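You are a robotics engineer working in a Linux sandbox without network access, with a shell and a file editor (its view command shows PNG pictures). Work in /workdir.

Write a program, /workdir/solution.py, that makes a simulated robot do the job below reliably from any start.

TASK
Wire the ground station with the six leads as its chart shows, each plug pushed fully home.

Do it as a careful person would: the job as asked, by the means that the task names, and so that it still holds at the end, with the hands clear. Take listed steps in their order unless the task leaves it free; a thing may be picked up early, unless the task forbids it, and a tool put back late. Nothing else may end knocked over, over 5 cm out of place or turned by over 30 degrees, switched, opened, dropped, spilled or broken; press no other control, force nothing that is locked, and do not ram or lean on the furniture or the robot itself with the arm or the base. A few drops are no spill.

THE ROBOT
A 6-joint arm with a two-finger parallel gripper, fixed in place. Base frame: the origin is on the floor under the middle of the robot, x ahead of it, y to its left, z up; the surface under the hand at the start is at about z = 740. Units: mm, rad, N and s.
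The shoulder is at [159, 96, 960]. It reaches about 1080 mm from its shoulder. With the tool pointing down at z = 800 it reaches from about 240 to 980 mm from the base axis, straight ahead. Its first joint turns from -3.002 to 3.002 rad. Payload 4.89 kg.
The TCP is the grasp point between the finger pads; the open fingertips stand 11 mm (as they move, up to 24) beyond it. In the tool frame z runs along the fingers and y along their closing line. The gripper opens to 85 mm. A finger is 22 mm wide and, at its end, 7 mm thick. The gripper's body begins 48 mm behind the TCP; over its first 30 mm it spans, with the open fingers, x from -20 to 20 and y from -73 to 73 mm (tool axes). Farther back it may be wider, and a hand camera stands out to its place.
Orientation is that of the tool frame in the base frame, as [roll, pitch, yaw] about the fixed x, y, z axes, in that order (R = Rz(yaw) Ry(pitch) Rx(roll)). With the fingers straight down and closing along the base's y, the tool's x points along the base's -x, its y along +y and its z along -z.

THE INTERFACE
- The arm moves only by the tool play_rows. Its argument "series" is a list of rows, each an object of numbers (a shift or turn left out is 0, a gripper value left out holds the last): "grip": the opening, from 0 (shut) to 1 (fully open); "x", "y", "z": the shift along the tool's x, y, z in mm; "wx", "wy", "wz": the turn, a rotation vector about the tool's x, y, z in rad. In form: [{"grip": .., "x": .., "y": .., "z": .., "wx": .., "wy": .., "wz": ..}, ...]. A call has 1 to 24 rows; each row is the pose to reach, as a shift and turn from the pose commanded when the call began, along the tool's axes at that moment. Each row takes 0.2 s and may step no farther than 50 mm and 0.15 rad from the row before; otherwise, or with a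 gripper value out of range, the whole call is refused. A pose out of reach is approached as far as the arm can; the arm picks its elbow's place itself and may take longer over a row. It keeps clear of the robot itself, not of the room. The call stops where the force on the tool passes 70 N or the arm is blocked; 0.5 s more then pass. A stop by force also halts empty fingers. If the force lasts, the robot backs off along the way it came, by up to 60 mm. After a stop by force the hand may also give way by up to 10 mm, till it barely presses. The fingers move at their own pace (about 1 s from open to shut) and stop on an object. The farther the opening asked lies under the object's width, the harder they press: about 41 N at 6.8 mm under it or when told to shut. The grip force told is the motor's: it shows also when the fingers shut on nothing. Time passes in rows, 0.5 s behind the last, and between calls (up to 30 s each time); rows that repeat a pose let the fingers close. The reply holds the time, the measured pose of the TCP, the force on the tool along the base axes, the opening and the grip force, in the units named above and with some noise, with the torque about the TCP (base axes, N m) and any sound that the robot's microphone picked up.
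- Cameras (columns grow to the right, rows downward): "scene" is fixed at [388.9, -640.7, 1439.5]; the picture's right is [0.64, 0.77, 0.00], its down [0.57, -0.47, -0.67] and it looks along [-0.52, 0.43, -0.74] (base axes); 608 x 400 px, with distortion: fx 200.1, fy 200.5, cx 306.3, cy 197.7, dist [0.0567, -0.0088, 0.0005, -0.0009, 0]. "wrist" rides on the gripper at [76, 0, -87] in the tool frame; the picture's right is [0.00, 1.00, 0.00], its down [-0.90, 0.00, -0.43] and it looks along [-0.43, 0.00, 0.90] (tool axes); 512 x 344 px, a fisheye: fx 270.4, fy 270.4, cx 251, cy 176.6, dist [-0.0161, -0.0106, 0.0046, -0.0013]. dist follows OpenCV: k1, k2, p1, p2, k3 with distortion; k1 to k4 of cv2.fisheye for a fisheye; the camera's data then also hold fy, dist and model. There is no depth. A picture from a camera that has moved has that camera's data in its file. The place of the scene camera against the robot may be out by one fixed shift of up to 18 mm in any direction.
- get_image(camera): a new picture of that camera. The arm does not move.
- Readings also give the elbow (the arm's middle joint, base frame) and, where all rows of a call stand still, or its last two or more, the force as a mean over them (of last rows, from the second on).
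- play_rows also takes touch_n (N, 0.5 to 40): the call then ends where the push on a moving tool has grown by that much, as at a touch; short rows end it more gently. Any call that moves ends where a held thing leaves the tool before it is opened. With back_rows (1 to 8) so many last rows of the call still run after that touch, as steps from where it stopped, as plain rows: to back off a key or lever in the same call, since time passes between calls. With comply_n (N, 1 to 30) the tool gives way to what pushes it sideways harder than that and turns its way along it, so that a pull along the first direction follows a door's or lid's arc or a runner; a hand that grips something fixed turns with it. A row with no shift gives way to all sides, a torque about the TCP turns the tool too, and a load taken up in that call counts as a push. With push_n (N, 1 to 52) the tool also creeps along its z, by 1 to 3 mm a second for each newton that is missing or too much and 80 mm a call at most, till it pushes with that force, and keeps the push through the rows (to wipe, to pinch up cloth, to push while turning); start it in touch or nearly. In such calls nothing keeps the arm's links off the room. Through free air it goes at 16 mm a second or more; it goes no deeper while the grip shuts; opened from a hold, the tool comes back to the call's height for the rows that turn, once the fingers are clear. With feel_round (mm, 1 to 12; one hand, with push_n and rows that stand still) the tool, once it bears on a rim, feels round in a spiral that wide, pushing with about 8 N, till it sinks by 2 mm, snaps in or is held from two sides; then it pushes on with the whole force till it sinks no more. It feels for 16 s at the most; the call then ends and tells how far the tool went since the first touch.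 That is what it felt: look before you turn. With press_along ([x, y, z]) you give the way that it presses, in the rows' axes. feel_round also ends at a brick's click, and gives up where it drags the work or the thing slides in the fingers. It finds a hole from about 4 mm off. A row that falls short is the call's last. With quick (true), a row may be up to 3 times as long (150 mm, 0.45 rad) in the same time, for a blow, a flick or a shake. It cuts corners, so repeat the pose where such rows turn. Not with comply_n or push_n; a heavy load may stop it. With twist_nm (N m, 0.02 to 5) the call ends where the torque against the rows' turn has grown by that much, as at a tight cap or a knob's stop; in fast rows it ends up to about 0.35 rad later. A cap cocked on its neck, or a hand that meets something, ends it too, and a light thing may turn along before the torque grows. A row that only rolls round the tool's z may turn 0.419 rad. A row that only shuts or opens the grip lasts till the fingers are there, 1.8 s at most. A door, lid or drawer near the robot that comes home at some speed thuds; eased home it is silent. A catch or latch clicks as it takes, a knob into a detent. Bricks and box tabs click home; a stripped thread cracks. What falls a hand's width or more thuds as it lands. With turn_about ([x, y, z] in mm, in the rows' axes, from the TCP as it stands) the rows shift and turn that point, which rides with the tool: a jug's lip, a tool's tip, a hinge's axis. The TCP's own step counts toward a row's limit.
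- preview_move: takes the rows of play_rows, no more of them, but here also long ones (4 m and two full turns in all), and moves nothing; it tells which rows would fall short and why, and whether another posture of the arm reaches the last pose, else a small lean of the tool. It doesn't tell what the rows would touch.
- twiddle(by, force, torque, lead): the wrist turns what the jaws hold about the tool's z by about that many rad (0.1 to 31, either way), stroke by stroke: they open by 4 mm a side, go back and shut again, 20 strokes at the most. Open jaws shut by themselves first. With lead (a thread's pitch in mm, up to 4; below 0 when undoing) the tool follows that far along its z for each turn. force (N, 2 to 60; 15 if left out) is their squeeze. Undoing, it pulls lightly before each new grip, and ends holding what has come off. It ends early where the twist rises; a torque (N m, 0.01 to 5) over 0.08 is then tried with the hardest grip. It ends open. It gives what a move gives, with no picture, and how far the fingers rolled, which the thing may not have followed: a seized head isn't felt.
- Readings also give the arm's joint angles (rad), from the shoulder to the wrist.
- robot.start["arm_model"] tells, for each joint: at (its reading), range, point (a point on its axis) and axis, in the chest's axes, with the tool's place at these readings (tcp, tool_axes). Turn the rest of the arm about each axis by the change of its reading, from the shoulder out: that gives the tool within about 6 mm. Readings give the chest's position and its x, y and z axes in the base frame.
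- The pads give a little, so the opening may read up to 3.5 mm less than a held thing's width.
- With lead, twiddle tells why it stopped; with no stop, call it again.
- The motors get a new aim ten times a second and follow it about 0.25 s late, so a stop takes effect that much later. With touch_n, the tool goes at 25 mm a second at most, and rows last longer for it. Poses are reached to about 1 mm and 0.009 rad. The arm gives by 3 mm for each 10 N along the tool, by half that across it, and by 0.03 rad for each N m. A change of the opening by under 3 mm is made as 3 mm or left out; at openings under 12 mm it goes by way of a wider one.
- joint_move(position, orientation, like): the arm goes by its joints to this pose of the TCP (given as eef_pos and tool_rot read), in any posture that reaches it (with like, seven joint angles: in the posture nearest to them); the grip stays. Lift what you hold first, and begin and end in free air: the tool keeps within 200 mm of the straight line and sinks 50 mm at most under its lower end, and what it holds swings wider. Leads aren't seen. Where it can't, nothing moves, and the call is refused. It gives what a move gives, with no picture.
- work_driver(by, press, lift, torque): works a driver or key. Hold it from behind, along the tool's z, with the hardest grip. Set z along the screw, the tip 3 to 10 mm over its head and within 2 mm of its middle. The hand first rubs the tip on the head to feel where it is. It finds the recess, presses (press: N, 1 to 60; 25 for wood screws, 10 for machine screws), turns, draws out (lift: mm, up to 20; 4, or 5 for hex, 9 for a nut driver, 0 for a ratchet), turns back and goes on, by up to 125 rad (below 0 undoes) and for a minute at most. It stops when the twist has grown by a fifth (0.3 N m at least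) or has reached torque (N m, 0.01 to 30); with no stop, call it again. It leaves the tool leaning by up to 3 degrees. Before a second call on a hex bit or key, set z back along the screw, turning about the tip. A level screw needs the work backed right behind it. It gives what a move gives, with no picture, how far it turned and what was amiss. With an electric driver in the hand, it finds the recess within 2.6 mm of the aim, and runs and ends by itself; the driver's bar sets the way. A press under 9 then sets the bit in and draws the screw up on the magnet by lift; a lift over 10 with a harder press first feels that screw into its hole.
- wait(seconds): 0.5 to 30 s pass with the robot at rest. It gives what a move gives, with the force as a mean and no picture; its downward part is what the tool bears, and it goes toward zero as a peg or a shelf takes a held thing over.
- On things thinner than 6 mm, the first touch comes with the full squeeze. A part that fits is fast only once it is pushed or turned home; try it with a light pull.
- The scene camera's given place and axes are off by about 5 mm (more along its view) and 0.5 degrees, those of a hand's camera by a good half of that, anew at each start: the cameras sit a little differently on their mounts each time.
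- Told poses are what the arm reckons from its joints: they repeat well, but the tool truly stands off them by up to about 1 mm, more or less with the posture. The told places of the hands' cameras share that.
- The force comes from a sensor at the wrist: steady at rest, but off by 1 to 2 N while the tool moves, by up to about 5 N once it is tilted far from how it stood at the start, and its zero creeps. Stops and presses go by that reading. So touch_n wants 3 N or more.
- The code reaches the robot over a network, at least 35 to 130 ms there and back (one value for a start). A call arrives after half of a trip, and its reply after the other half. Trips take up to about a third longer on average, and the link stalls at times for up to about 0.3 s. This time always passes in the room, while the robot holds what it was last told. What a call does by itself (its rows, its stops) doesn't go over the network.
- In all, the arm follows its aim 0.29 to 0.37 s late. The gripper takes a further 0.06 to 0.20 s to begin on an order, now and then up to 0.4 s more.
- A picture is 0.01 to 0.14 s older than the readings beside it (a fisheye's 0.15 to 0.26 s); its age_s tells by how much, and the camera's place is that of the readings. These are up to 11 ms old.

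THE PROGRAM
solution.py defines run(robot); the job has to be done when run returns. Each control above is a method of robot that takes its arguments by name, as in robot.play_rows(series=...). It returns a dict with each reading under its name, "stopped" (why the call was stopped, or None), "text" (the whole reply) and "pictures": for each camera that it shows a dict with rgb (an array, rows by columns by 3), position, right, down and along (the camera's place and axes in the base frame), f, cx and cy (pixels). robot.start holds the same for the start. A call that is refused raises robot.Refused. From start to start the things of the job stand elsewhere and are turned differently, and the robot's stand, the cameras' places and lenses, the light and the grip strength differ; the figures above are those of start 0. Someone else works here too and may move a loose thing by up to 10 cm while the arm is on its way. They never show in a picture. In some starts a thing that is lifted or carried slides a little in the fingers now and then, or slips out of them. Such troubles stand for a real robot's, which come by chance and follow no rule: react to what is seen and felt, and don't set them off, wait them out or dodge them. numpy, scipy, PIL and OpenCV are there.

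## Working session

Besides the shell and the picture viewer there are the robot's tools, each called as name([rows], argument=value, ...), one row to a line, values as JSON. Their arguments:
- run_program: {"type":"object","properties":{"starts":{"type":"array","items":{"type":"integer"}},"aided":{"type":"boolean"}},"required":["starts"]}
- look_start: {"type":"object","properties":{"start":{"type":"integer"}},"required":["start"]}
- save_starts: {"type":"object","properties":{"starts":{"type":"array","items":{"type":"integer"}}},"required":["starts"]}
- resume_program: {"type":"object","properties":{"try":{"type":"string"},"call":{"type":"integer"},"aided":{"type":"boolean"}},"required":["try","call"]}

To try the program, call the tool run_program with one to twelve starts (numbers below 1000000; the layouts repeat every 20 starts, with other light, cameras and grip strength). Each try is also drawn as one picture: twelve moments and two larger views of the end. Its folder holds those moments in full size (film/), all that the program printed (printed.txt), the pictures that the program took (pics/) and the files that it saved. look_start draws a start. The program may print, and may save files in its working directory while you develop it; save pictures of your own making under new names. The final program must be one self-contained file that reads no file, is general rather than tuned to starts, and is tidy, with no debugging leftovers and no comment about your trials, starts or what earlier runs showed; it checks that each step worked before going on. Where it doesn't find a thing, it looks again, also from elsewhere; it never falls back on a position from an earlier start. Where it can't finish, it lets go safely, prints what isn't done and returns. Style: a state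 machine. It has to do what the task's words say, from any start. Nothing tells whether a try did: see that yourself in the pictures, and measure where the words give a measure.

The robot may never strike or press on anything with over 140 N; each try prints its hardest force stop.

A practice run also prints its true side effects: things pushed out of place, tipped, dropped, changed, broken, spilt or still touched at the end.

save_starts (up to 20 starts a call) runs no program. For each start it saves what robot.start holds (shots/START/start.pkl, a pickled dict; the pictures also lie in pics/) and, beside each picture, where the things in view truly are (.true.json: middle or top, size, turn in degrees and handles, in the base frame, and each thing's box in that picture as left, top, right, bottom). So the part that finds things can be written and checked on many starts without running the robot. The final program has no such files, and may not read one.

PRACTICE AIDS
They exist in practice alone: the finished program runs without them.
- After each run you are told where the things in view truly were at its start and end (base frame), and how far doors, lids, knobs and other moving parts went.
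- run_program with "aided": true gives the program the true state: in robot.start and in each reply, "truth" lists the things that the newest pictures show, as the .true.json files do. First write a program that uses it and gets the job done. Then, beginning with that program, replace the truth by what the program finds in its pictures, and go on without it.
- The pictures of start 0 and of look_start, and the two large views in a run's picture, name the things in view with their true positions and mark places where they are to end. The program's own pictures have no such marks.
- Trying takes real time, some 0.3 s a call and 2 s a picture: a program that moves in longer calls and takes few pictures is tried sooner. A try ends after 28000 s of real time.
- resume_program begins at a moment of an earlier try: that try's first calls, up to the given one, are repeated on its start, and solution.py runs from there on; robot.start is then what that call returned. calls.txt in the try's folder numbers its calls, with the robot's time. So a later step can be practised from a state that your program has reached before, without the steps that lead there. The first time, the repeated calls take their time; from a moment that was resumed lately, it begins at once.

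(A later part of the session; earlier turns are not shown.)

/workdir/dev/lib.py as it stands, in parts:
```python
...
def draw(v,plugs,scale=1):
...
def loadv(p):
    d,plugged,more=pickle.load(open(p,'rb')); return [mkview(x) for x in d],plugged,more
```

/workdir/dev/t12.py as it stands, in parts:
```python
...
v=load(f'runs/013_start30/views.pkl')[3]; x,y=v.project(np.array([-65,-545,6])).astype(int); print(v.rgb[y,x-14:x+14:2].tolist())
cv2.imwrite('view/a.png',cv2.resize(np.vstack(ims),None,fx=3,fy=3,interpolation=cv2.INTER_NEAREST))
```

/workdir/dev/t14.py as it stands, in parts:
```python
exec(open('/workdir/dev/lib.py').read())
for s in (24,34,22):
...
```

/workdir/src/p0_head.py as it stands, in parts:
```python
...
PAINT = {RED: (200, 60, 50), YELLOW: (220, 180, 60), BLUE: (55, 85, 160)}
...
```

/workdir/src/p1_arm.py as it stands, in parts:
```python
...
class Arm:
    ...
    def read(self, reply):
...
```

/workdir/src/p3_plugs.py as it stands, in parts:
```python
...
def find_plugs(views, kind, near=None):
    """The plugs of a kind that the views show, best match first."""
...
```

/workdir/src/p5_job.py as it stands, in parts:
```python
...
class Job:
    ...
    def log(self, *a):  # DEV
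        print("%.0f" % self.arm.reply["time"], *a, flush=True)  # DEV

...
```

run_program(starts=[29,23,36], aided=true)

```text
start 29: the program ran to its end; ended at 683 s after 844 calls; force stops 0; side effects: none; picture: runs/014_start29/film.png
truly, at the start (base frame, mm): power lead middle [604.0, -92.0, 743.0]; power plug middle [716.0, -122.0, 746.0], turned 64.0 degrees; power plug middle [697.0, -162.0, 746.0], turned 64.0 degrees; power lead middle [379.0, -269.0, 743.0]; power plug middle [485.0, -317.0, 746.0], turned 55.0 degrees; power plug middle [460.0, -352.0, 746.0], turned 55.0 degrees; power lead middle [292.0, -322.0, 743.0]; power plug middle [385.0, -392.0, 746.0], turned 42.0 degrees; power plug middle [353.0, -421.0, 746.0], turned 42.0 degrees; video lead middle [440.0, -195.0, 743.0]; video plug middle [553.0, -231.0, 746.0], turned 62.0 degrees; video plug middle [532.0, -270.0, 746.0], turned 62.0 degrees; video lead middle [302.0, -411.0, 743.0]; video plug middle [384.0, -500.0, 746.0], turned 23.0 degrees; video plug middle [343.0, -516.0, 746.0], turned 23.0 degrees; data lead middle [505.0, -140.0, 742.0]
truly, at the end (base frame, mm): power lead middle [654.0, -276.0, 810.0]; power plug middle [713.0, -253.0, 797.0], turned -158.0 degrees; power plug middle [716.0, -180.0, 748.0], turned 59.0 degrees; power lead middle [545.0, -491.0, 857.0]; power plug middle [569.0, -398.0, 797.0], turned -158.0 degrees; power plug middle [502.0, -464.0, 797.0], turned 112.0 degrees; power lead middle [460.0, -554.0, 885.0]; power plug middle [478.0, -488.0, 797.0], turned -158.0 degrees; power plug middle [397.0, -568.0, 797.0], turned -146.0 degrees; video lead middle [692.0, -354.0, 857.0]; video plug middle [617.0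, -349.0, 795.0], turned -159.0 degrees; video plug middle [687.0, -279.0, 795.0], turned 111.0 degrees; video lead middle [468.0, -461.0, 819.0]; video plug middle [398.0, -508.0, 746.0], turned -33.0 degrees; video plug middle [427.0, -539.0, 795.0], turned -111.0 degrees; data lead middle [670.0, -292.0, 816.0]
1] snap stopped in row 4: it
430   open [0. 0. 0.] [2.2 0.4 1.2]
445 ('RECORDER OUT', 'MONITOR IN') [v(-77.9 -518.1 6.0 h-23 t-0 r0 m0.87), v(-60.9 -477.6 6.0 h-22 t-0 r0 m0.87)]
445  -> MONITOR IN v(-77.9 -518.1 6.0 h-23 t-0 r0 m0.87) spot None held v(-2.8 0.0 25.6 h0 t-44 r0 m0.00) cost 1.4 q6 -2.96 lean 0.4
459   near v(-77.3 -519.0 6.0 h-23 t-0 r0 m0.96) [ 0.6 -0.8  0. ]
462   down [1.8 1.6 0.7] [ 0.8  0.2 -0.5]
464   shut 12.0 [1.6 1.5 0.8]
466    lifted 12.0 [-1.2 -0.1  8.5] pitch 4 m0.78
474    hover 12.0 [-3.2  0.7 11.7] pitch 12 m0.93
478    touch [-0.4  0.8 -2.7] [0.2 2.3 0.2] None stopped in row 11: t
482    feel [ -1.6  -0.1 -14.3] [-0.7  2.4  8.5] snap stopped in row 4: it
484   open [-0.1 -0.1 -0.1] [0.5 1.2 0.4]
497 ('RECORDER OUT', 'MONITOR IN') [v(-42.3 -470.5 8.8 h-101 t-5 r86 m0.84), v(-31.9 -391.0 26.2 h79 t-27 r-32 m0.60)]
497 no plan
511 ('RECORDER OUT', 'MONITOR IN') [v(-42.4 -470.6 9.3 h-100 t-4 r85 m0.85), v(-32.1 -389.9 27.5 h79 t-27 r-32 m0.62)]
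511 no plan
524 ('RECORDER OUT', 'MONITOR IN') [v(-42.5 -470.2 9.0 h-100 t-4 r-4 m0.84), v(-31.9 -389.7 27.0 h79 t-27 r58 m0.62)]
524 no plan
538 ('RECORDER OUT', 'MONITOR IN') [v(-42.5 -470.5 9.2 h-100 t-4 r-4 m0.84), v(-32.4 -390.2 27.5 h80 t-28 r-33 m0.61)]
538 no plan
551 ('RECORDER OUT', 'MONITOR IN') [v(-42.3 -470.6 8.9 h-100 t-4 r-3 m0.85), v(-31.8 -390.2 26.7 h78 t-27 r-31 m0.61)]
551 no plan
565 ('RECEIVER 9V', 'POWER 9V') [p(-91.2 23.5 6.0 h20 t-0 r0 m0.88), p(-77.5 -18.5 6.0 h20 t-0 r0 m0.83)]
565  -> RECEIVER 9V p(-91.2 23.5 6.0 h20 t-0 r0 m0.88) spot None held p(-2.8 -0.0 25.6 h0 t-44 r0 m0.00) cost 1.5 q6 2.91 lean -0.4
577   near p(-90.7 23.1 6.0 h19 t-0 r0 m0.96) [ 0.5 -0.4  0. ]
580   down [ 0.3  1.6 -0.5] [0.9 0.1 0. ]
581   shut 12.0 [0.5 1.4 0.1]
583    lifted 12.0 [ 2.5 -0.3 -8.5] pitch 4 m0.85
591    hover 12.0 [ 1.8  0.8 -7.1] pitch 12 m0.59
595    touch [-0.5 -0.4 -0.3] [2.3 2.6 2.1] None stopped in row 8: th
599    feel [-1.8  0.9 -8.9] [1.  2.2 9.7] snap stopped in row 4: it
600   open [-0.1  0.1  0.1] [2.2 1.8 0.7]
614 ('RECEIVER 9V', 'POWER 9V') [p(-48.1 -17.7 6.0 h109 t-0 r0 m0.82)]
614 no plan
628 ('RECEIVER 9V', 'POWER 9V') [p(-48.7 -18.2 8.7 h110 t-2 r21 m0.84)]
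628 no plan
642 ('RECEIVER 9V', 'POWER 9V') [p(-48.9 -19.0 9.4 h108 t1 r17 m0.82)]
642 no plan
656 ('RECEIVER 9V', 'POWER 9V') [p(-49.0 -18.2 8.7 h109 t-1 r6 m0.84)]
656 no plan
669 ('RECEIVER 9V', 'POWER 9V') [p(-48.8 -18.7 8.8 h108 t1 r17 m0.83)]
669 no plan
Not plugged in: RECORDER OUT, POWER 9V

start 23: the program ran to its end; ended at 928 s after 1024 calls; force stops 0; side effects: none; picture: runs/014_start23/film.png
truly, at the start (base frame, mm): power lead middle [542.0, -127.0, 743.0]; power plug middle [636.0, -195.0, 746.0], turned 43.0 degrees; power plug middle [604.0, -225.0, 746.0], turned 43.0 degrees; power lead middle [388.0, -398.0, 743.0]; power plug middle [467.0, -483.0, 746.0], turned 32.0 degrees; power plug middle [430.0, -506.0, 746.0], turned 32.0 degrees; power lead middle [248.0, -406.0, 742.0]; power plug middle [347.0, -467.0, 746.0], turned 47.0 degrees; power plug middle [317.0, -499.0, 746.0], turned 47.0 degrees; video lead middle [458.0, -321.0, 743.0]; video plug middle [549.0, -402.0, 746.0], turned 26.0 degrees; video plug middle [509.0, -421.0, 746.0], turned 26.0 degrees; video lead middle [229.0, -552.0, 743.0]; video plug middle [306.0, -641.0, 746.0], turned 30.0 degrees; video plug middle [268.0, -663.0, 746.0], turned 30.0 degrees; data lead middle [442.0, -238.0, 742.0]
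truly, at the end (base frame, mm): power lead middle [728.0, -275.0, 732.0]; power plug middle [677.0, -359.0, 797.0], turned -112.0 degrees; power lead middle [541.0, -576.0, 877.0]; power plug middle [467.0, -570.0, 797.0], turned -136.0 degrees; power plug middle [532.0, -503.0, 797.0], turned 158.0 degrees; power lead middle [448.0, -674.0, 862.0]; power plug middle [442.0, -593.0, 797.0], turned -159.0 degrees; power plug middle [362.0, -674.0, 797.0], turned 126.0 degrees; video lead middle [628.0, -387.0, 821.0]; video plug middle [539.0, -386.0, 747.0], turned 7.0 degrees; video plug middle [581.0, -455.0, 795.0], turned -109.0 degrees; video lead middle [357.0, -731.0, 817.0]; video plug middle [319.0, -642.0, 747.0], turned -100.0 degrees; video plug middle [391.0, -645.0, 795.0], turned -158.0 degrees; data lead middle [606.0, -409.0, 793.0]; data plug middle [606.0, -430.0, 797.0], turned -136.0 degrees
] pitch 65 m0.07
662    touch [ 0.1  0.2 -2.8] [-2.5  1.7  1.1] None stopped in row 11: t
680    feel [-1.1  2.1 -9. ] [-2.6  1.1  8.2] None 
682    push [ -1.7   2.1 -16.4] [-8.3  0.5 22.7] None 
703 ('RECORDER OUT', 'MONITOR IN') [v(-65.7 -533.7 6.0 h-15 t-0 r0 m0.91), v(-48.9 -163.4 6.0 h-102 t-0 r0 m0.90), v(-78.0 -576.0 6.0 h-16 t-0 r0 m0.89)]
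703  -> MONITOR IN v(-78.0 -576.0 6.0 h-16 t-0 r0 m0.89) spot None held v(-2.8 0.0 25.6 h0 t-44 r0 m0.00) cost 1.4 q6 2.40 lean -0.4
723   near v(-76.6 -575.7 6.0 h-15 t-0 r0 m0.96) [1.4 0.2 0. ]
726   down [-1.8  1.2  2.2] [-1.3 -0.5 -1.4]
727   shut 12.1 [-1.9  1.4  4.2]
729    lifted 12.1 [ 0.   0.5 10. ] pitch 1 m0.83
738    hover 12.1 [ 2.4 -1.1 -0.5] pitch 1 m0.92
742    touch [ 0.7 -1.   1.2] [-1.2 -1.6  1.5] None stopped in row 7: th
746    feel [ -0.6  -0.6 -12. ] [-2.3 -0.8  9.7] snap stopped in row 4: it
747   open [0. 0. 0.] [-2.1  0.8  1.7]
761 ('RECORDER OUT', 'MONITOR IN') [v(-48.9 -162.8 6.0 h-102 t-0 r0 m0.90), v(-51.4 -529.1 8.9 h125 t6 r88 m0.87)]
761 no plan
774 ('RECORDER OUT', 'MONITOR IN') [v(-48.8 -163.0 6.0 h-102 t-0 r0 m0.91), v(-51.2 -529.1 9.2 h125 t7 r22 m0.87)]
774 no plan
786 ('RECORDER OUT', 'MONITOR IN') [v(-48.9 -163.1 6.0 h-101 t-0 r0 m0.89), v(-51.4 -529.1 9.3 h125 t6 r0 m0.87)]
786 no plan
800 ('RECORDER OUT', 'MONITOR IN') [v(-48.9 -163.0 6.0 h-101 t-0 r0 m0.90), v(-51.6 -528.9 9.5 h125 t6 r-1 m0.88)]
800 no plan
812 ('RECORDER OUT', 'MONITOR IN') [v(-48.8 -163.1 6.0 h-102 t-0 r0 m0.89), v(-51.6 -529.1 9.2 h125 t6 r-2 m0.86), v(20.7 -63.0 78.3 h167 t-36 r10 m0.58)]
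812 no plan
825 ('RECEIVER 9V', 'POWER 9V') [p(-149.9 -30.2 6.0 h-3 t-0 r0 m0.92), p(-145.6 15.0 6.0 h-1 t-0 r0 m0.91)]
825  -> RECEIVER 9V p(-149.9 -30.2 6.0 h-3 t-0 r0 m0.92) spot None held p(-2.8 -0.0 25.6 h-0 t-44 r-0 m0.00) cost 0.0 q6 -2.90 lean 0.4
836   near p(-149.2 -30.4 6.0 h-4 t-0 r0 m0.95) [ 0.7 -0.2  0. ]
838   down [-1.6  1.2  0.9] [ 0.5 -0.3 -0.7]
840   shut 12.1 [-2.   1.3  1.1]
842    lifted 12.1 [ 1.   0.4 -2.8] pitch 2 m0.73
851    hover 12.1 [ 0.8 -1.  -8.5] pitch 7 m0.77
856    touch [ 0.2 -0.3 -1.6] [-0.6  1.2  2.2] None stopped in row 10: t
859    feel [-1.  -0.9 -9.9] [-2.5  1.4  9.7] snap stopped in row 4: it
861   open [-0.1 -0.   0. ] [-2.3  1.1  0.8]
874 ('RECEIVER 9V', 'POWER 9V') []
885 ('RECEIVER 9V', 'POWER 9V') []
895 ('RECEIVER 9V', 'POWER 9V') []
906 ('RECEIVER 9V', 'POWER 9V') []
917 ('RECEIVER 9V', 'POWER 9V') []
Not plugged in: MODEM USB, RECEIVER OUT, RECORDER OUT, POWER 9V

start 36: the program ran to its end; ended at 978 s after 943 calls; force stops 0; side effects: none; picture: runs/014_start36/film.png
truly, at the start (base frame, mm): power lead middle [559.0, -60.0, 742.0]; power plug middle [639.0, -144.0, 746.0], turned 32.0 degrees; power plug middle [601.0, -168.0, 746.0], turned 32.0 degrees; power lead middle [412.0, -375.0, 743.0]; power plug middle [512.0, -435.0, 746.0], turned 48.0 degrees; power plug middle [482.0, -468.0, 746.0], turned 48.0 degrees; power lead middle [259.0, -434.0, 743.0]; power plug middle [374.0, -446.0, 746.0], turned 73.0 degrees; power plug middle [361.0, -488.0, 746.0], turned 73.0 degrees; video lead middle [501.0, -269.0, 743.0]; video plug middle [590.0, -347.0, 746.0], turned 38.0 degrees; video plug middle [555.0, -375.0, 746.0], turned 38.0 degrees; video lead middle [258.0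, -524.0, 743.0]; video plug middle [349.0, -600.0, 746.0], turned 40.0 degrees; video plug middle [315.0, -628.0, 746.0], turned 40.0 degrees; data lead middle [526.0, -192.0, 742.0]
truly, at the end (base frame, mm): power lead middle [615.0, -402.0, 824.0]; power plug middle [526.0, -510.0, 797.0], turned -157.0 degrees; power plug middle [712.0, -324.0, 797.0], turned -110.0 degrees; power lead middle [415.0, -499.0, 767.0]; power plug middle [501.0, -534.0, 798.0], turned -157.0 degrees; power plug middle [298.0, -580.0, 746.0], turned -35.0 degrees; power lead middle [445.0, -513.0, 797.0]; power plug middle [369.0, -448.0, 747.0], turned 118.0 degrees; power plug middle [397.0, -638.0, 799.0], turned 128.0 degrees; video lead middle [654.0, -341.0, 796.0]; video plug middle [573.0, -385.0, 747.0], turned -59.0 degrees; video plug middle [617.0, -420.0, 795.0], turned -112.0 degrees; video lead middle [487.0, -513.0, 812.0]; video plug middle [427.0, -609.0, 795.0], turned -159.0 degrees; video plug middle [592.0, -444.0, 795.0], turned 158.0 degrees; data lead middle [559.0, -367.0, 755.0]
 m0.89
784    touch [ 0.2 -0.1  1.6] [-2.9 -4.3  3.2] None stopped in row 7: th
794    feel [-8.  -2.6 -5.3] [-4.3 -4.6 12.1] None stopped in row 4: it
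796    push [-9.4 -3.3 -6.7] [-8.  -5.  33.7] None 
817 ('RECORDER OUT', 'MONITOR IN') [v(-98.8 -255.2 6.0 h-121 t-0 r0 m0.91), v(-53.7 -208.1 6.0 h-104 t-0 r0 m0.75), v(-37.9 -154.4 5.3 h72 t-0 r-32 m0.59)]
817  -> RECORDER OUT v(-98.8 -255.2 6.0 h-121 t-0 r0 m0.91) spot None held v(-0.3 0.0 25.3 h-0 t-32 r-0 m0.00) cost 0.8 q6 -0.90 lean 0.4
829   near v(-99.4 -255.7 6.0 h-122 t-0 r0 m0.87) [-0.6 -0.4  0. ]
832   down [4.3 1.5 2.6] [ 0.1  0.1 -1. ]
833   shut 12.0 [4.2 1.5 2.7]
835    lifted 12.0 [ 0.  -0.3  8.5] pitch -7 m0.89
842    hover 12.0 [ 0.1 -0.8 -5.1] pitch 3 m0.91
846    touch [ 0.5 -0.1 -2.8] [-2.8 -4.3  4.1] None stopped in row 10: t
849    feel [ -0.6  -0.5 -13. ] [-3.9 -4.7 11.6] snap stopped in row 4: it
851   open [0. 0. 0.] [-3.5 -5.   3.8]
865 ('RECEIVER 9V', 'POWER 9V') [p(-180.0 2.4 6.0 h-12 t-0 r0 m0.91), p(-189.7 -40.5 6.0 h-13 t-0 r0 m0.90), p(-112.1 -546.5 6.0 h-80 t-0 r0 m0.85), p(-155.2 -401.7 6.0 h-107 t-0 r0 m0.84)]
865  -> RECEIVER 9V p(-189.7 -40.5 6.0 h-13 t-0 r0 m0.90) spot None held p(-2.8 -0.0 25.6 h0 t-44 r0 m0.00) cost 0.0 q6 -2.62 lean 0.4
876   near p(-189.2 -40.0 6.0 h-13 t-0 r0 m0.95) [0.6 0.5 0. ]
878   down [-1.3 -2.5  3.4] [ 0.5 -0.3 -0.4]
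880   shut 12.0 [-1.5 -2.7  3.5]
881    lifted 12.0 [ 0.3  0.8 -2.3] pitch 5 m0.77
891    hover 12.0 [ 0.3 -0.6 -3.3] pitch 5 m0.70
895    touch [ 0.2 -0.1 -1.3] [-3.1 -4.4  4.4] None stopped in row 10: t
912    feel [-0.9 -1.8 -4.9] [-3.3 -4.8  9.7] None 
915    push [ -1.3  -1.6 -10.1] [-2.3 -8.3 28. ] snap 
918   open [0.  0.  0.1] [-3.2 -4.2  2.8]
932 ('RECEIVER 9V', 'POWER 9V') [p(-163.5 34.0 6.0 h105 t-0 r0 m0.90), p(-155.2 -401.8 6.0 h-107 t-0 r0 m0.87), p(-112.2 -546.4 6.0 h-80 t-0 r0 m0.86)]
932  -> POWER 9V p(-163.5 34.0 6.0 h105 t-0 r0 m0.90) spot None held p(-2.8 -0.0 25.6 h-0 t-44 r-0 m0.00) cost 0.0 q6 1.27 lean -0.4
941   near p(-163.6 34.7 6.0 h105 t-0 r0 m0.96) [-0.1  0.7  0. ]
943   down [-0.7 -3.2 -0.1] [-3.3  0.9 -0.3]
945   shut 12.0 [-0.8 -3.3  0.2]
947    lifted 12.0 [-1.1 -0.5  0.1] pitch -7 m0.82
955    hover 12.0 [-1.5 -0.7 -7.6] pitch 12 m0.79
959    touch [-0.5 -0.4 -1. ] [-0.8 -1.9  3.5] None stopped in row 8: th
963    feel [ -1.9   0.3 -11.5] [-2.9 -1.6 12.6] snap stopped in row 4: it
964   open [ 0.   0.  -0.1] [-0.4 -2.3  4.7]
Not plugged in: MODEM USB, RECEIVER OUT, RECORDER USB, RECORDER 5V
```

```bash
cd /workdir; sed -i 's/print("%.0f" % self.arm.reply\["time"\], \*a, flush=True)  # DEV/print("%.0f" % self.arm.reply["time"], *a, file=open("log.txt", "a"))  # DEV/' src/p5_job.py; sed -i '/print("calib"/d' src/p2_station.py; grep -v "near\|down\|open\|shut" runs/014_start29/printed.txt | cut -c1-170 | head -52 | sed 's/stopped in row.*//; s/ spot None held//'
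```

```text
6 station 0.74
calib 55 0.13 [ 764.  -203.4  739.6] [-0.1   1.54  3.07 -5.45 -0.06  0.48  0.37]
43 ('POWER 12V', 'MONITOR 12V') [p(-116.4 -277.4 6.0 h10 t-0 r0 m0.86), p(-91.4 23.5 6.0 h20 t-0 r0 m0.85), p(-136.3 -445.2 6.0 h-3 t-0 r0 m0.85), p(-134.0 -401.2 6.0 h-3
43  -> POWER 12V p(-134.0 -401.2 6.0 h-3 t-0 r0 m0.85) p(-2.8 -0.0 25.6 h-0 t-44 r-0 m0.00) cost 0.4 q6 2.68 lean -0.4
61    lifted 12.0 [-0.8 -0.6  4. ] pitch 3 m0.79
71    hover 12.0 [  7.8  -0.1 -26.2] pitch -11 m0.71
74    touch [-0.7  0.5  2. ] [0.7 2.5 0.9] None 
78    feel [-2.4  1.1 -8.5] [-1.2  3.2 10.3] snap 
93 ('POWER 12V', 'MONITOR 12V') [p(-114.9 -453.1 10.5 h165 t15 r42 m0.90), p(-116.2 -277.3 6.0 h10 t-0 r0 m0.86), p(-109.0 -320.8 6.0 h10 t-0 r0 m0.85), p(-91.5 23.6 6.0 
93  -> MONITOR 12V p(-114.9 -453.1 10.5 h165 t15 r42 m0.90) p(-2.6 -0.0 25.3 h0 t-44 r-0 m0.00) cost 0.0 q6 -0.12 lean -0.2
118 ('POWER 12V', 'MONITOR 12V') [p(-115.3 -453.0 10.8 h165 t16 r13 m0.90), p(-91.3 23.3 6.0 h20 t-0 r0 m0.85), p(-116.2 -277.5 6.0 h10 t-0 r0 m0.85), p(-109.2 -320.9 6.0
118  -> MONITOR 12V p(-115.3 -453.0 10.8 h165 t16 r13 m0.90) p(-2.6 0.0 25.3 h0 t-44 r-0 m0.00) cost 0.0 q6 -0.13 lean -0.2
131    lifted 12.0 [ 0.1 -0.1  5.7] pitch 2 m0.86
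138    hover 12.0 [0.4 0.  9. ] pitch 6 m0.87
142    touch [ 0.4 -0.3  2.7] [1.3 2.2 1.4] None 
147    feel [ 2.2 -0.7 -7.5] [0.5 2.2 9.4] snap 
162 ('RECORDER 5V', 'POWER 5V') [p(-90.9 23.6 6.0 h20 t-0 r0 m0.87), p(-116.3 -277.5 6.0 h10 t-0 r0 m0.85), p(-109.3 -320.9 6.0 h10 t-0 r0 m0.84), p(-77.0 -18.5 6.0 h20 t
162  -> RECORDER 5V p(-116.3 -277.5 6.0 h10 t-0 r0 m0.85) p(-2.8 -0.0 25.6 h0 t-44 r0 m0.00) cost 0.0 q6 2.82 lean -0.4
179    lifted 12.0 [-0.6 -0.6 -0. ] pitch 4 m0.80
189    hover 12.0 [  3.4   0.2 -14.8] pitch 18 m0.77
193    touch [ 0.7 -0.5 -1.4] [2.8 1.6 1.9] None 
198    feel [-0.7  0.  -9.5] [2.2 2.  9. ] snap 
213 ('RECORDER 5V', 'POWER 5V') [p(-91.3 23.4 6.0 h20 t-0 r0 m0.87), p(-64.0 -324.0 11.5 h131 t24 r73 m0.85), p(-77.2 -18.6 6.0 h20 t-0 r0 m0.82)]
213  -> POWER 5V p(-64.0 -324.0 11.5 h131 t24 r73 m0.85) p(-1.4 0.0 25.4 h-0 t-38 r-0 m0.00) cost 0.4 q6 0.60 lean -0.4
225    lifted 12.0 [  6.7  -0.5 -26. ] pitch -2 m0.70
232    hover 12.0 [  5.8   0.1 -21. ] pitch -20 m0.78
236    touch [-0.2 -0.4  1.3] [1.7 2.3 2.2] None 
242    feel [-1.7  0.6 -7.3] [0.7 1.8 8.9] snap 
257 ('RECEIVER OUT', 'RECORDER IN') [v(-130.9 -169.5 6.0 h17 t-0 r0 m0.90), v(-77.7 -518.3 6.0 h-23 t-0 r0 m0.88), v(-60.8 -477.7 6.0 h-22 t-0 r0 m0.87), v(-118.3 -211.9 
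257  -> RECORDER IN v(-130.9 -169.5 6.0 h17 t-0 r0 m0.90) v(-2.8 0.0 25.6 h0 t-44 r-0 m0.00) cost 0.0 q6 2.93 lean -0.4
273    lifted 12.0 [ 0.1 -0.3 -1.3] pitch 2 m0.83
282    hover 12.0 [  6.5   0.4 -32.6] pitch 12 m0.52
286    touch [-0.7  0.  -2.2] [0.8 2.6 1.2] None 
290    feel [ -2.4   1.2 -15.4] [0.1 2.8 9.3] snap 
305 ('RECEIVER OUT', 'RECORDER IN') [v(-60.8 -477.9 6.0 h-22 t-0 r0 m0.88), v(-78.0 -518.3 6.0 h-23 t-0 r0 m0.86), v(-81.5 -205.2 12.7 h135 t18 r1 m0.86)]
305  -> RECEIVER OUT v(-81.5 -205.2 12.7 h135 t18 r1 m0.86) v(-1.4 -0.0 25.4 h-0 t-38 r-0 m0.00) cost 0.4 q6 0.68 lean -0.4
317    lifted 12.0 [  3.3  -0.7 -10.8] pitch 4 m0.84
324    hover 12.0 [ 16.3   0.6 -77.7] pitch -1 m0.41
328    touch [-0.2  0.4  2. ] [1.8 2.4 1.1] None 
331    feel [ -2.6   0.7 -12. ] [-0.2  2.8 10. ] snap 
346 ('RECORDER USB', 'MODEM USB') [d(-112.0 -123.6 4.0 h19 t-0 r0 m0.91), d(-125.9 -81.8 4.0 h19 t-0 r0 m0.89)]
346  -> RECORDER USB d(-125.9 -81.8 4.0 h19 t-0 r0 m0.89) d(-4.2 0.0 27.0 h0 t-44 r-0 m0.00) cost 0.4 q6 2.98 lean 0
364    lifted 16.1 [ 0.2 -0.3 -1.8] pitch 0 m0.89
374    hover 16.1 [-2.3  0.1 -1.7] pitch 0 m0.76
379    touch [ 0.5 -0.2 -5.4] [1.9 2.2 1.1] None 
384    feel [ -1.4   0.7 -14. ] [-0.1  1.5  9. ] snap 
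399 ('RECORDER USB', 'MODEM USB') [d(-93.2 -117.0 11.3 h124 t13 r83 m0.89), d(-30.3 -220.4 44.3 h-64 t-17 r-63 m0.65)]
399  -> MODEM USB d(-93.2 -117.0 11.3 h124 t13 r83 m0.89) d(-2.6 0.0 25.3 h0 t-44 r-0 m0.00) cost 0.0 q6 0.88 lean -1.5707963267948966
412    lifted 8.9 [  32.2    0.3 -103.5] pitch -9 m0.73
419    hover 8.9 [ 31.1   0.4 -68.1] pitch -94 m0.39
424    touch [ 0.5 -0.3 -2. ] [2.3 0.4 2.1] None 
429    feel [ -0.8   0.6 -11.3] [ 0.   0.6 10.1] snap 
```

```bash
cd /workdir; cat > dev/sv.py <<'E'
# sv.py run viewindex ids... : montage of survey views (crop), with plugs drawn if D=1
exec(open('/workdir/dev/lib.py').read())
run=sys.argv[1]; ims=[]
for a in sys.argv[2:]:
    n,_,ks=a.partition(':'); f=glob.glob(f'{run}/v{int(n):03d}_*.pkl')[0]; V,pl,more=loadv(f)
    for k in (ks or '0'):
        if len(V)>1: V.sort(key=lambda v:-v.pos[1])
        v=V[int(k)]; P=[p for kk in PAINT for p in find_plugs(V,kk)] if os.environ.get('D') and len(V)>1 else []
        im=draw(v,P)[:,32:480].copy(); cv2.putText(im,f'{n}:{k} {f.split("_")[-1][:-4]}',(3,16),0,0.5,(0,255,255),1); ims.append(im)
c=int(os.environ.get('C',4))
while len(ims)%c: ims.append(ims[0]*0)
s=float(os.environ.get('S',0.9))
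cv2.imwrite('view/a.png',cv2.resize(np.vstack([np.hstack(ims[i:i+c]) for i in range(0,len(ims),c)]),None,fx=s,fy=s,interpolation=cv2.INTER_AREA if s<1 else cv2.INTER_CUBIC))
E
ls runs/014_start29/*.pkl | xargs -n1 basename | sed 's/.pkl//' | tr '\n' ' '; python3 dev/sv.py runs/014_start29 5:3 9:3 13:2 17:2 21:1 25:1 29:1 33:1 37:3 37:2 46:0 46:2
```

```text
v001_survey v002_near v003_lifted v004_hover v005_survey v006_near v007_miss v008_survey v009_near v010_lifted v011_hover v012_survey v013_near v014_lifted v015_hover v016_survey v017_near v018_lifted v019_hover v020_survey v021_near v022_lifted v023_hover v024_survey v025_near v026_lifted v027_hover v028_survey v029_near v030_lifted v031_hover v032_survey v033_near v034_lifted v035_hover v036_survey v037_near v038_lifted v039_hover v040_survey v041_survey v042_survey v043_survey v044_survey v045_survey v046_near v047_lifted v048_hover v049_survey v050_survey v051_survey v052_survey v053_survey v054_survey Traceback (most recent call last):
  File "/workdir/dev/sv.py", line 8, in <module>
    v=V[int(k)]; P=[p for kk in PAINT for p in find_plugs(V,kk)] if os.environ.get('D') and len(V)>1 else []
      ~^^^^^^^^
IndexError: list index out of range
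```

View /workdir/view/a.png

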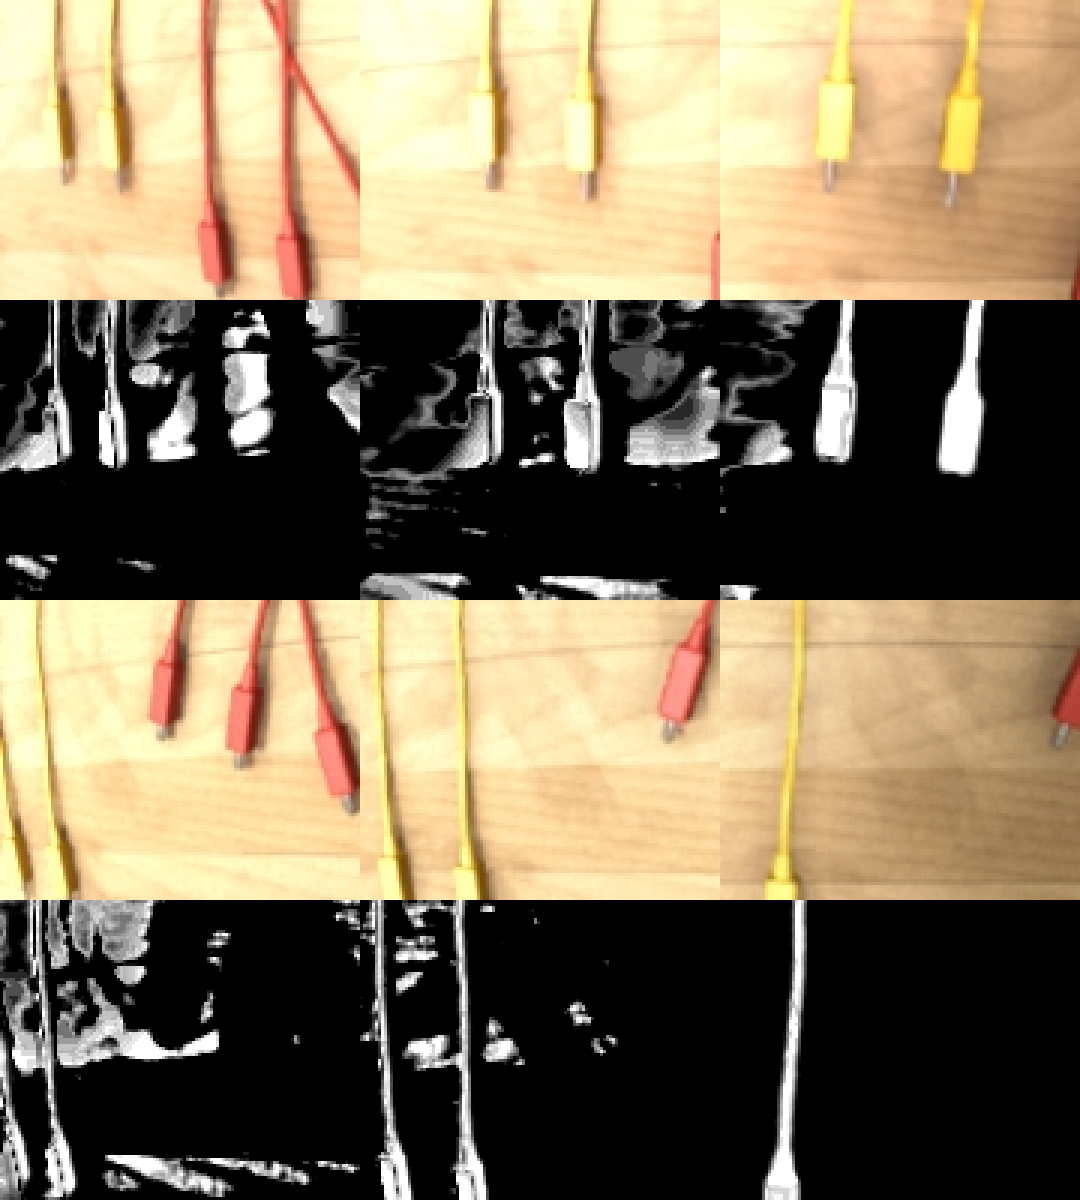

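```bash
cd /workdir; python3 dev/sv.py runs/014_start29 5:3 7 12:2 16:2 24:1 32:1 36:1 40:3 40:2 49:0 49:1 49:3; grep -A4 "^93  ->" runs/014_start29/printed.txt | tail -3
```

```text
103   down [-0.6 -1.2  0.1] [ 0.4 -0.2 -0.5]
104   shut 16.1 [-0.6 -1.2  0.3]
118 ('POWER 12V', 'MONITOR 12V') [p(-115.3 -453.0 10.8 h165 t16 r13 m0.90), p(-91.3 23.3 6.0 h20 t-0 r0 m0.85), p(-116.2 -277.5 6.0 h10 t-0 r0 m0.85), p(-109.2 -320.9 6.0 h10 t-0 r0 m0.85), p(-77.0 -18.6 6.0 h20 t-0 r0 m0.82)]
```

View /workdir/view/a.png

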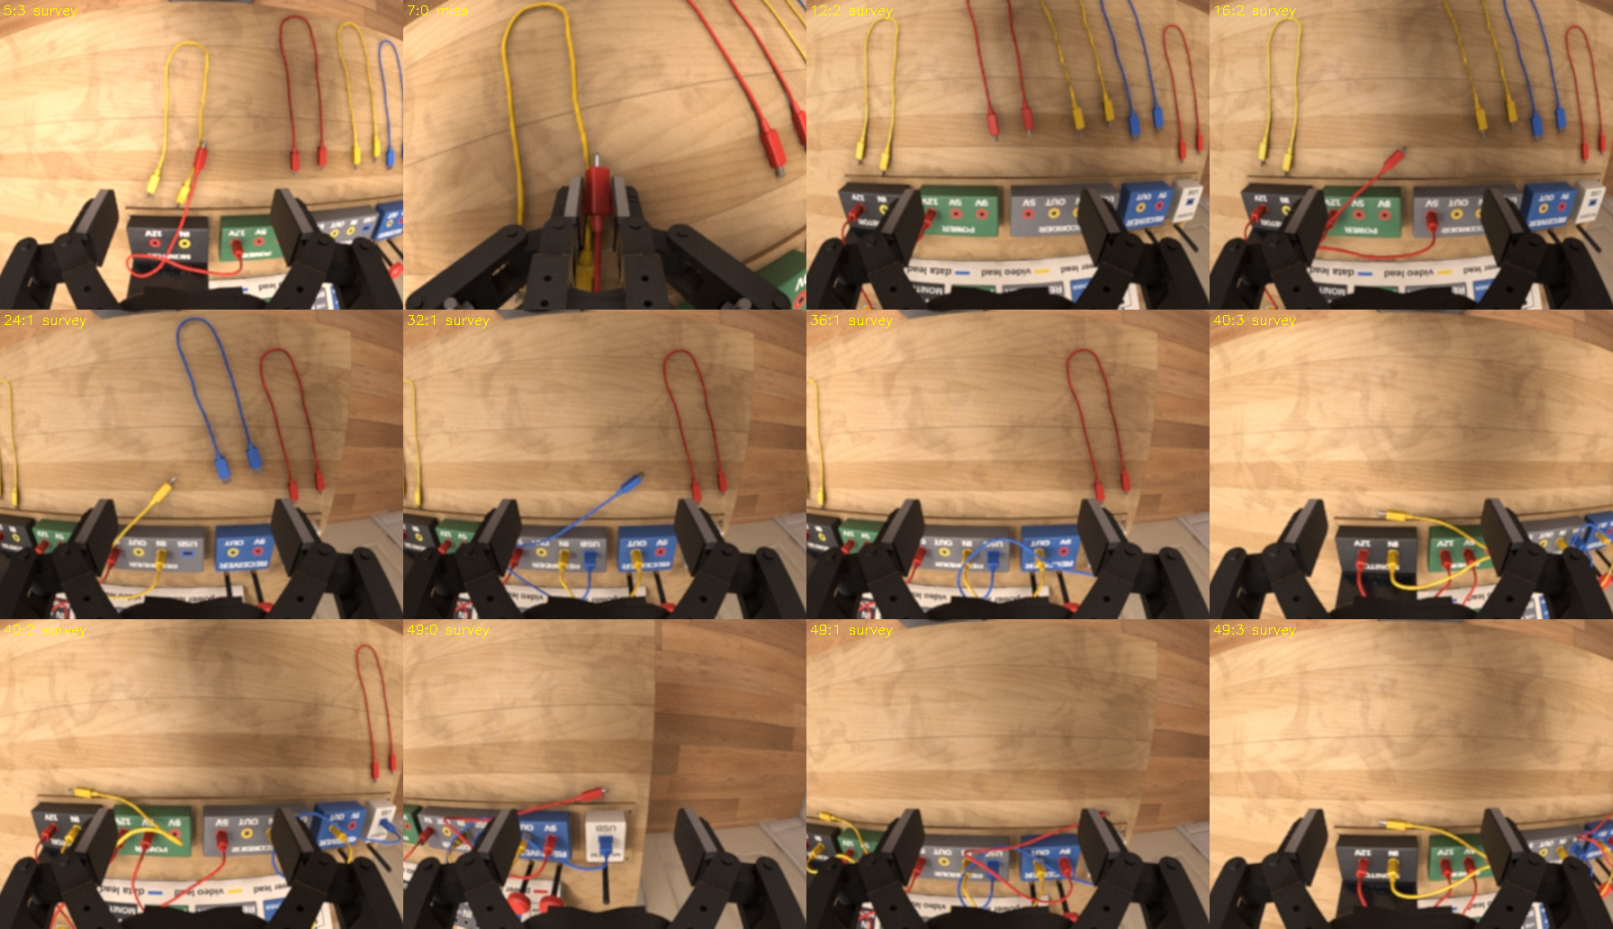

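```bash
cd /workdir; ls; ls src dev runs | head -100; wc -l src/*; cat dev/build.sh
```

```text
__pycache__
dev
pics
runs
shots
solution.py
src
start0
view
dev:
base.py
build.sh
e1.py
e2.py
e3.py
e4.py
e5.py
e6.py
e7.py
e8.py
exp.py
kin.py
lib.py
mont.py
pairs.py
station.py
sv.py
t1.py
t10.py
t11.py
t12.py
t13.py
t14.py
t2.py
t3.py
t4.py
t5.py
t6.py
t7.py
t8.py
t9.py

runs:
002_start14
003_start0
004_start0
004_start1
004_start2
004_start3
004_start4
004_start5
004_start6
004_start7
004_start8
004_start9
005_start10
005_start11
005_start12
005_start13
005_start14
005_start15
005_start16
005_start17
005_start18
005_start19
006_start9
007_start9
008_start9
009_start9
010_start9
011_start20
012_start20
013_start22
013_start24
013_start25
013_start26
013_start30
013_start31
013_start33
013_start34
013_start37
013_start39
014_start23
014_start29
014_start36

src:
p0_head.py
p1_arm.py
p2_station.py
p3_plugs.py
p4_plan.py
p5_job.py
  136 src/p0_head.py
  200 src/p1_arm.py
   82 src/p2_station.py
  212 src/p3_plugs.py
  239 src/p4_plan.py
  294 src/p5_job.py
 1163 total
#!/bin/bash
cd /workdir
if [ "$1" = final ]; then cat src/p*.py | grep -v '# DEV$' | cat -s > /tmp/s.py; python3 dev/tidy.py /tmp/s.py > solution.py; else cat src/p*.py > solution.py; fi
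python3 -m py_compile solution.py && wc -l solution.py
```

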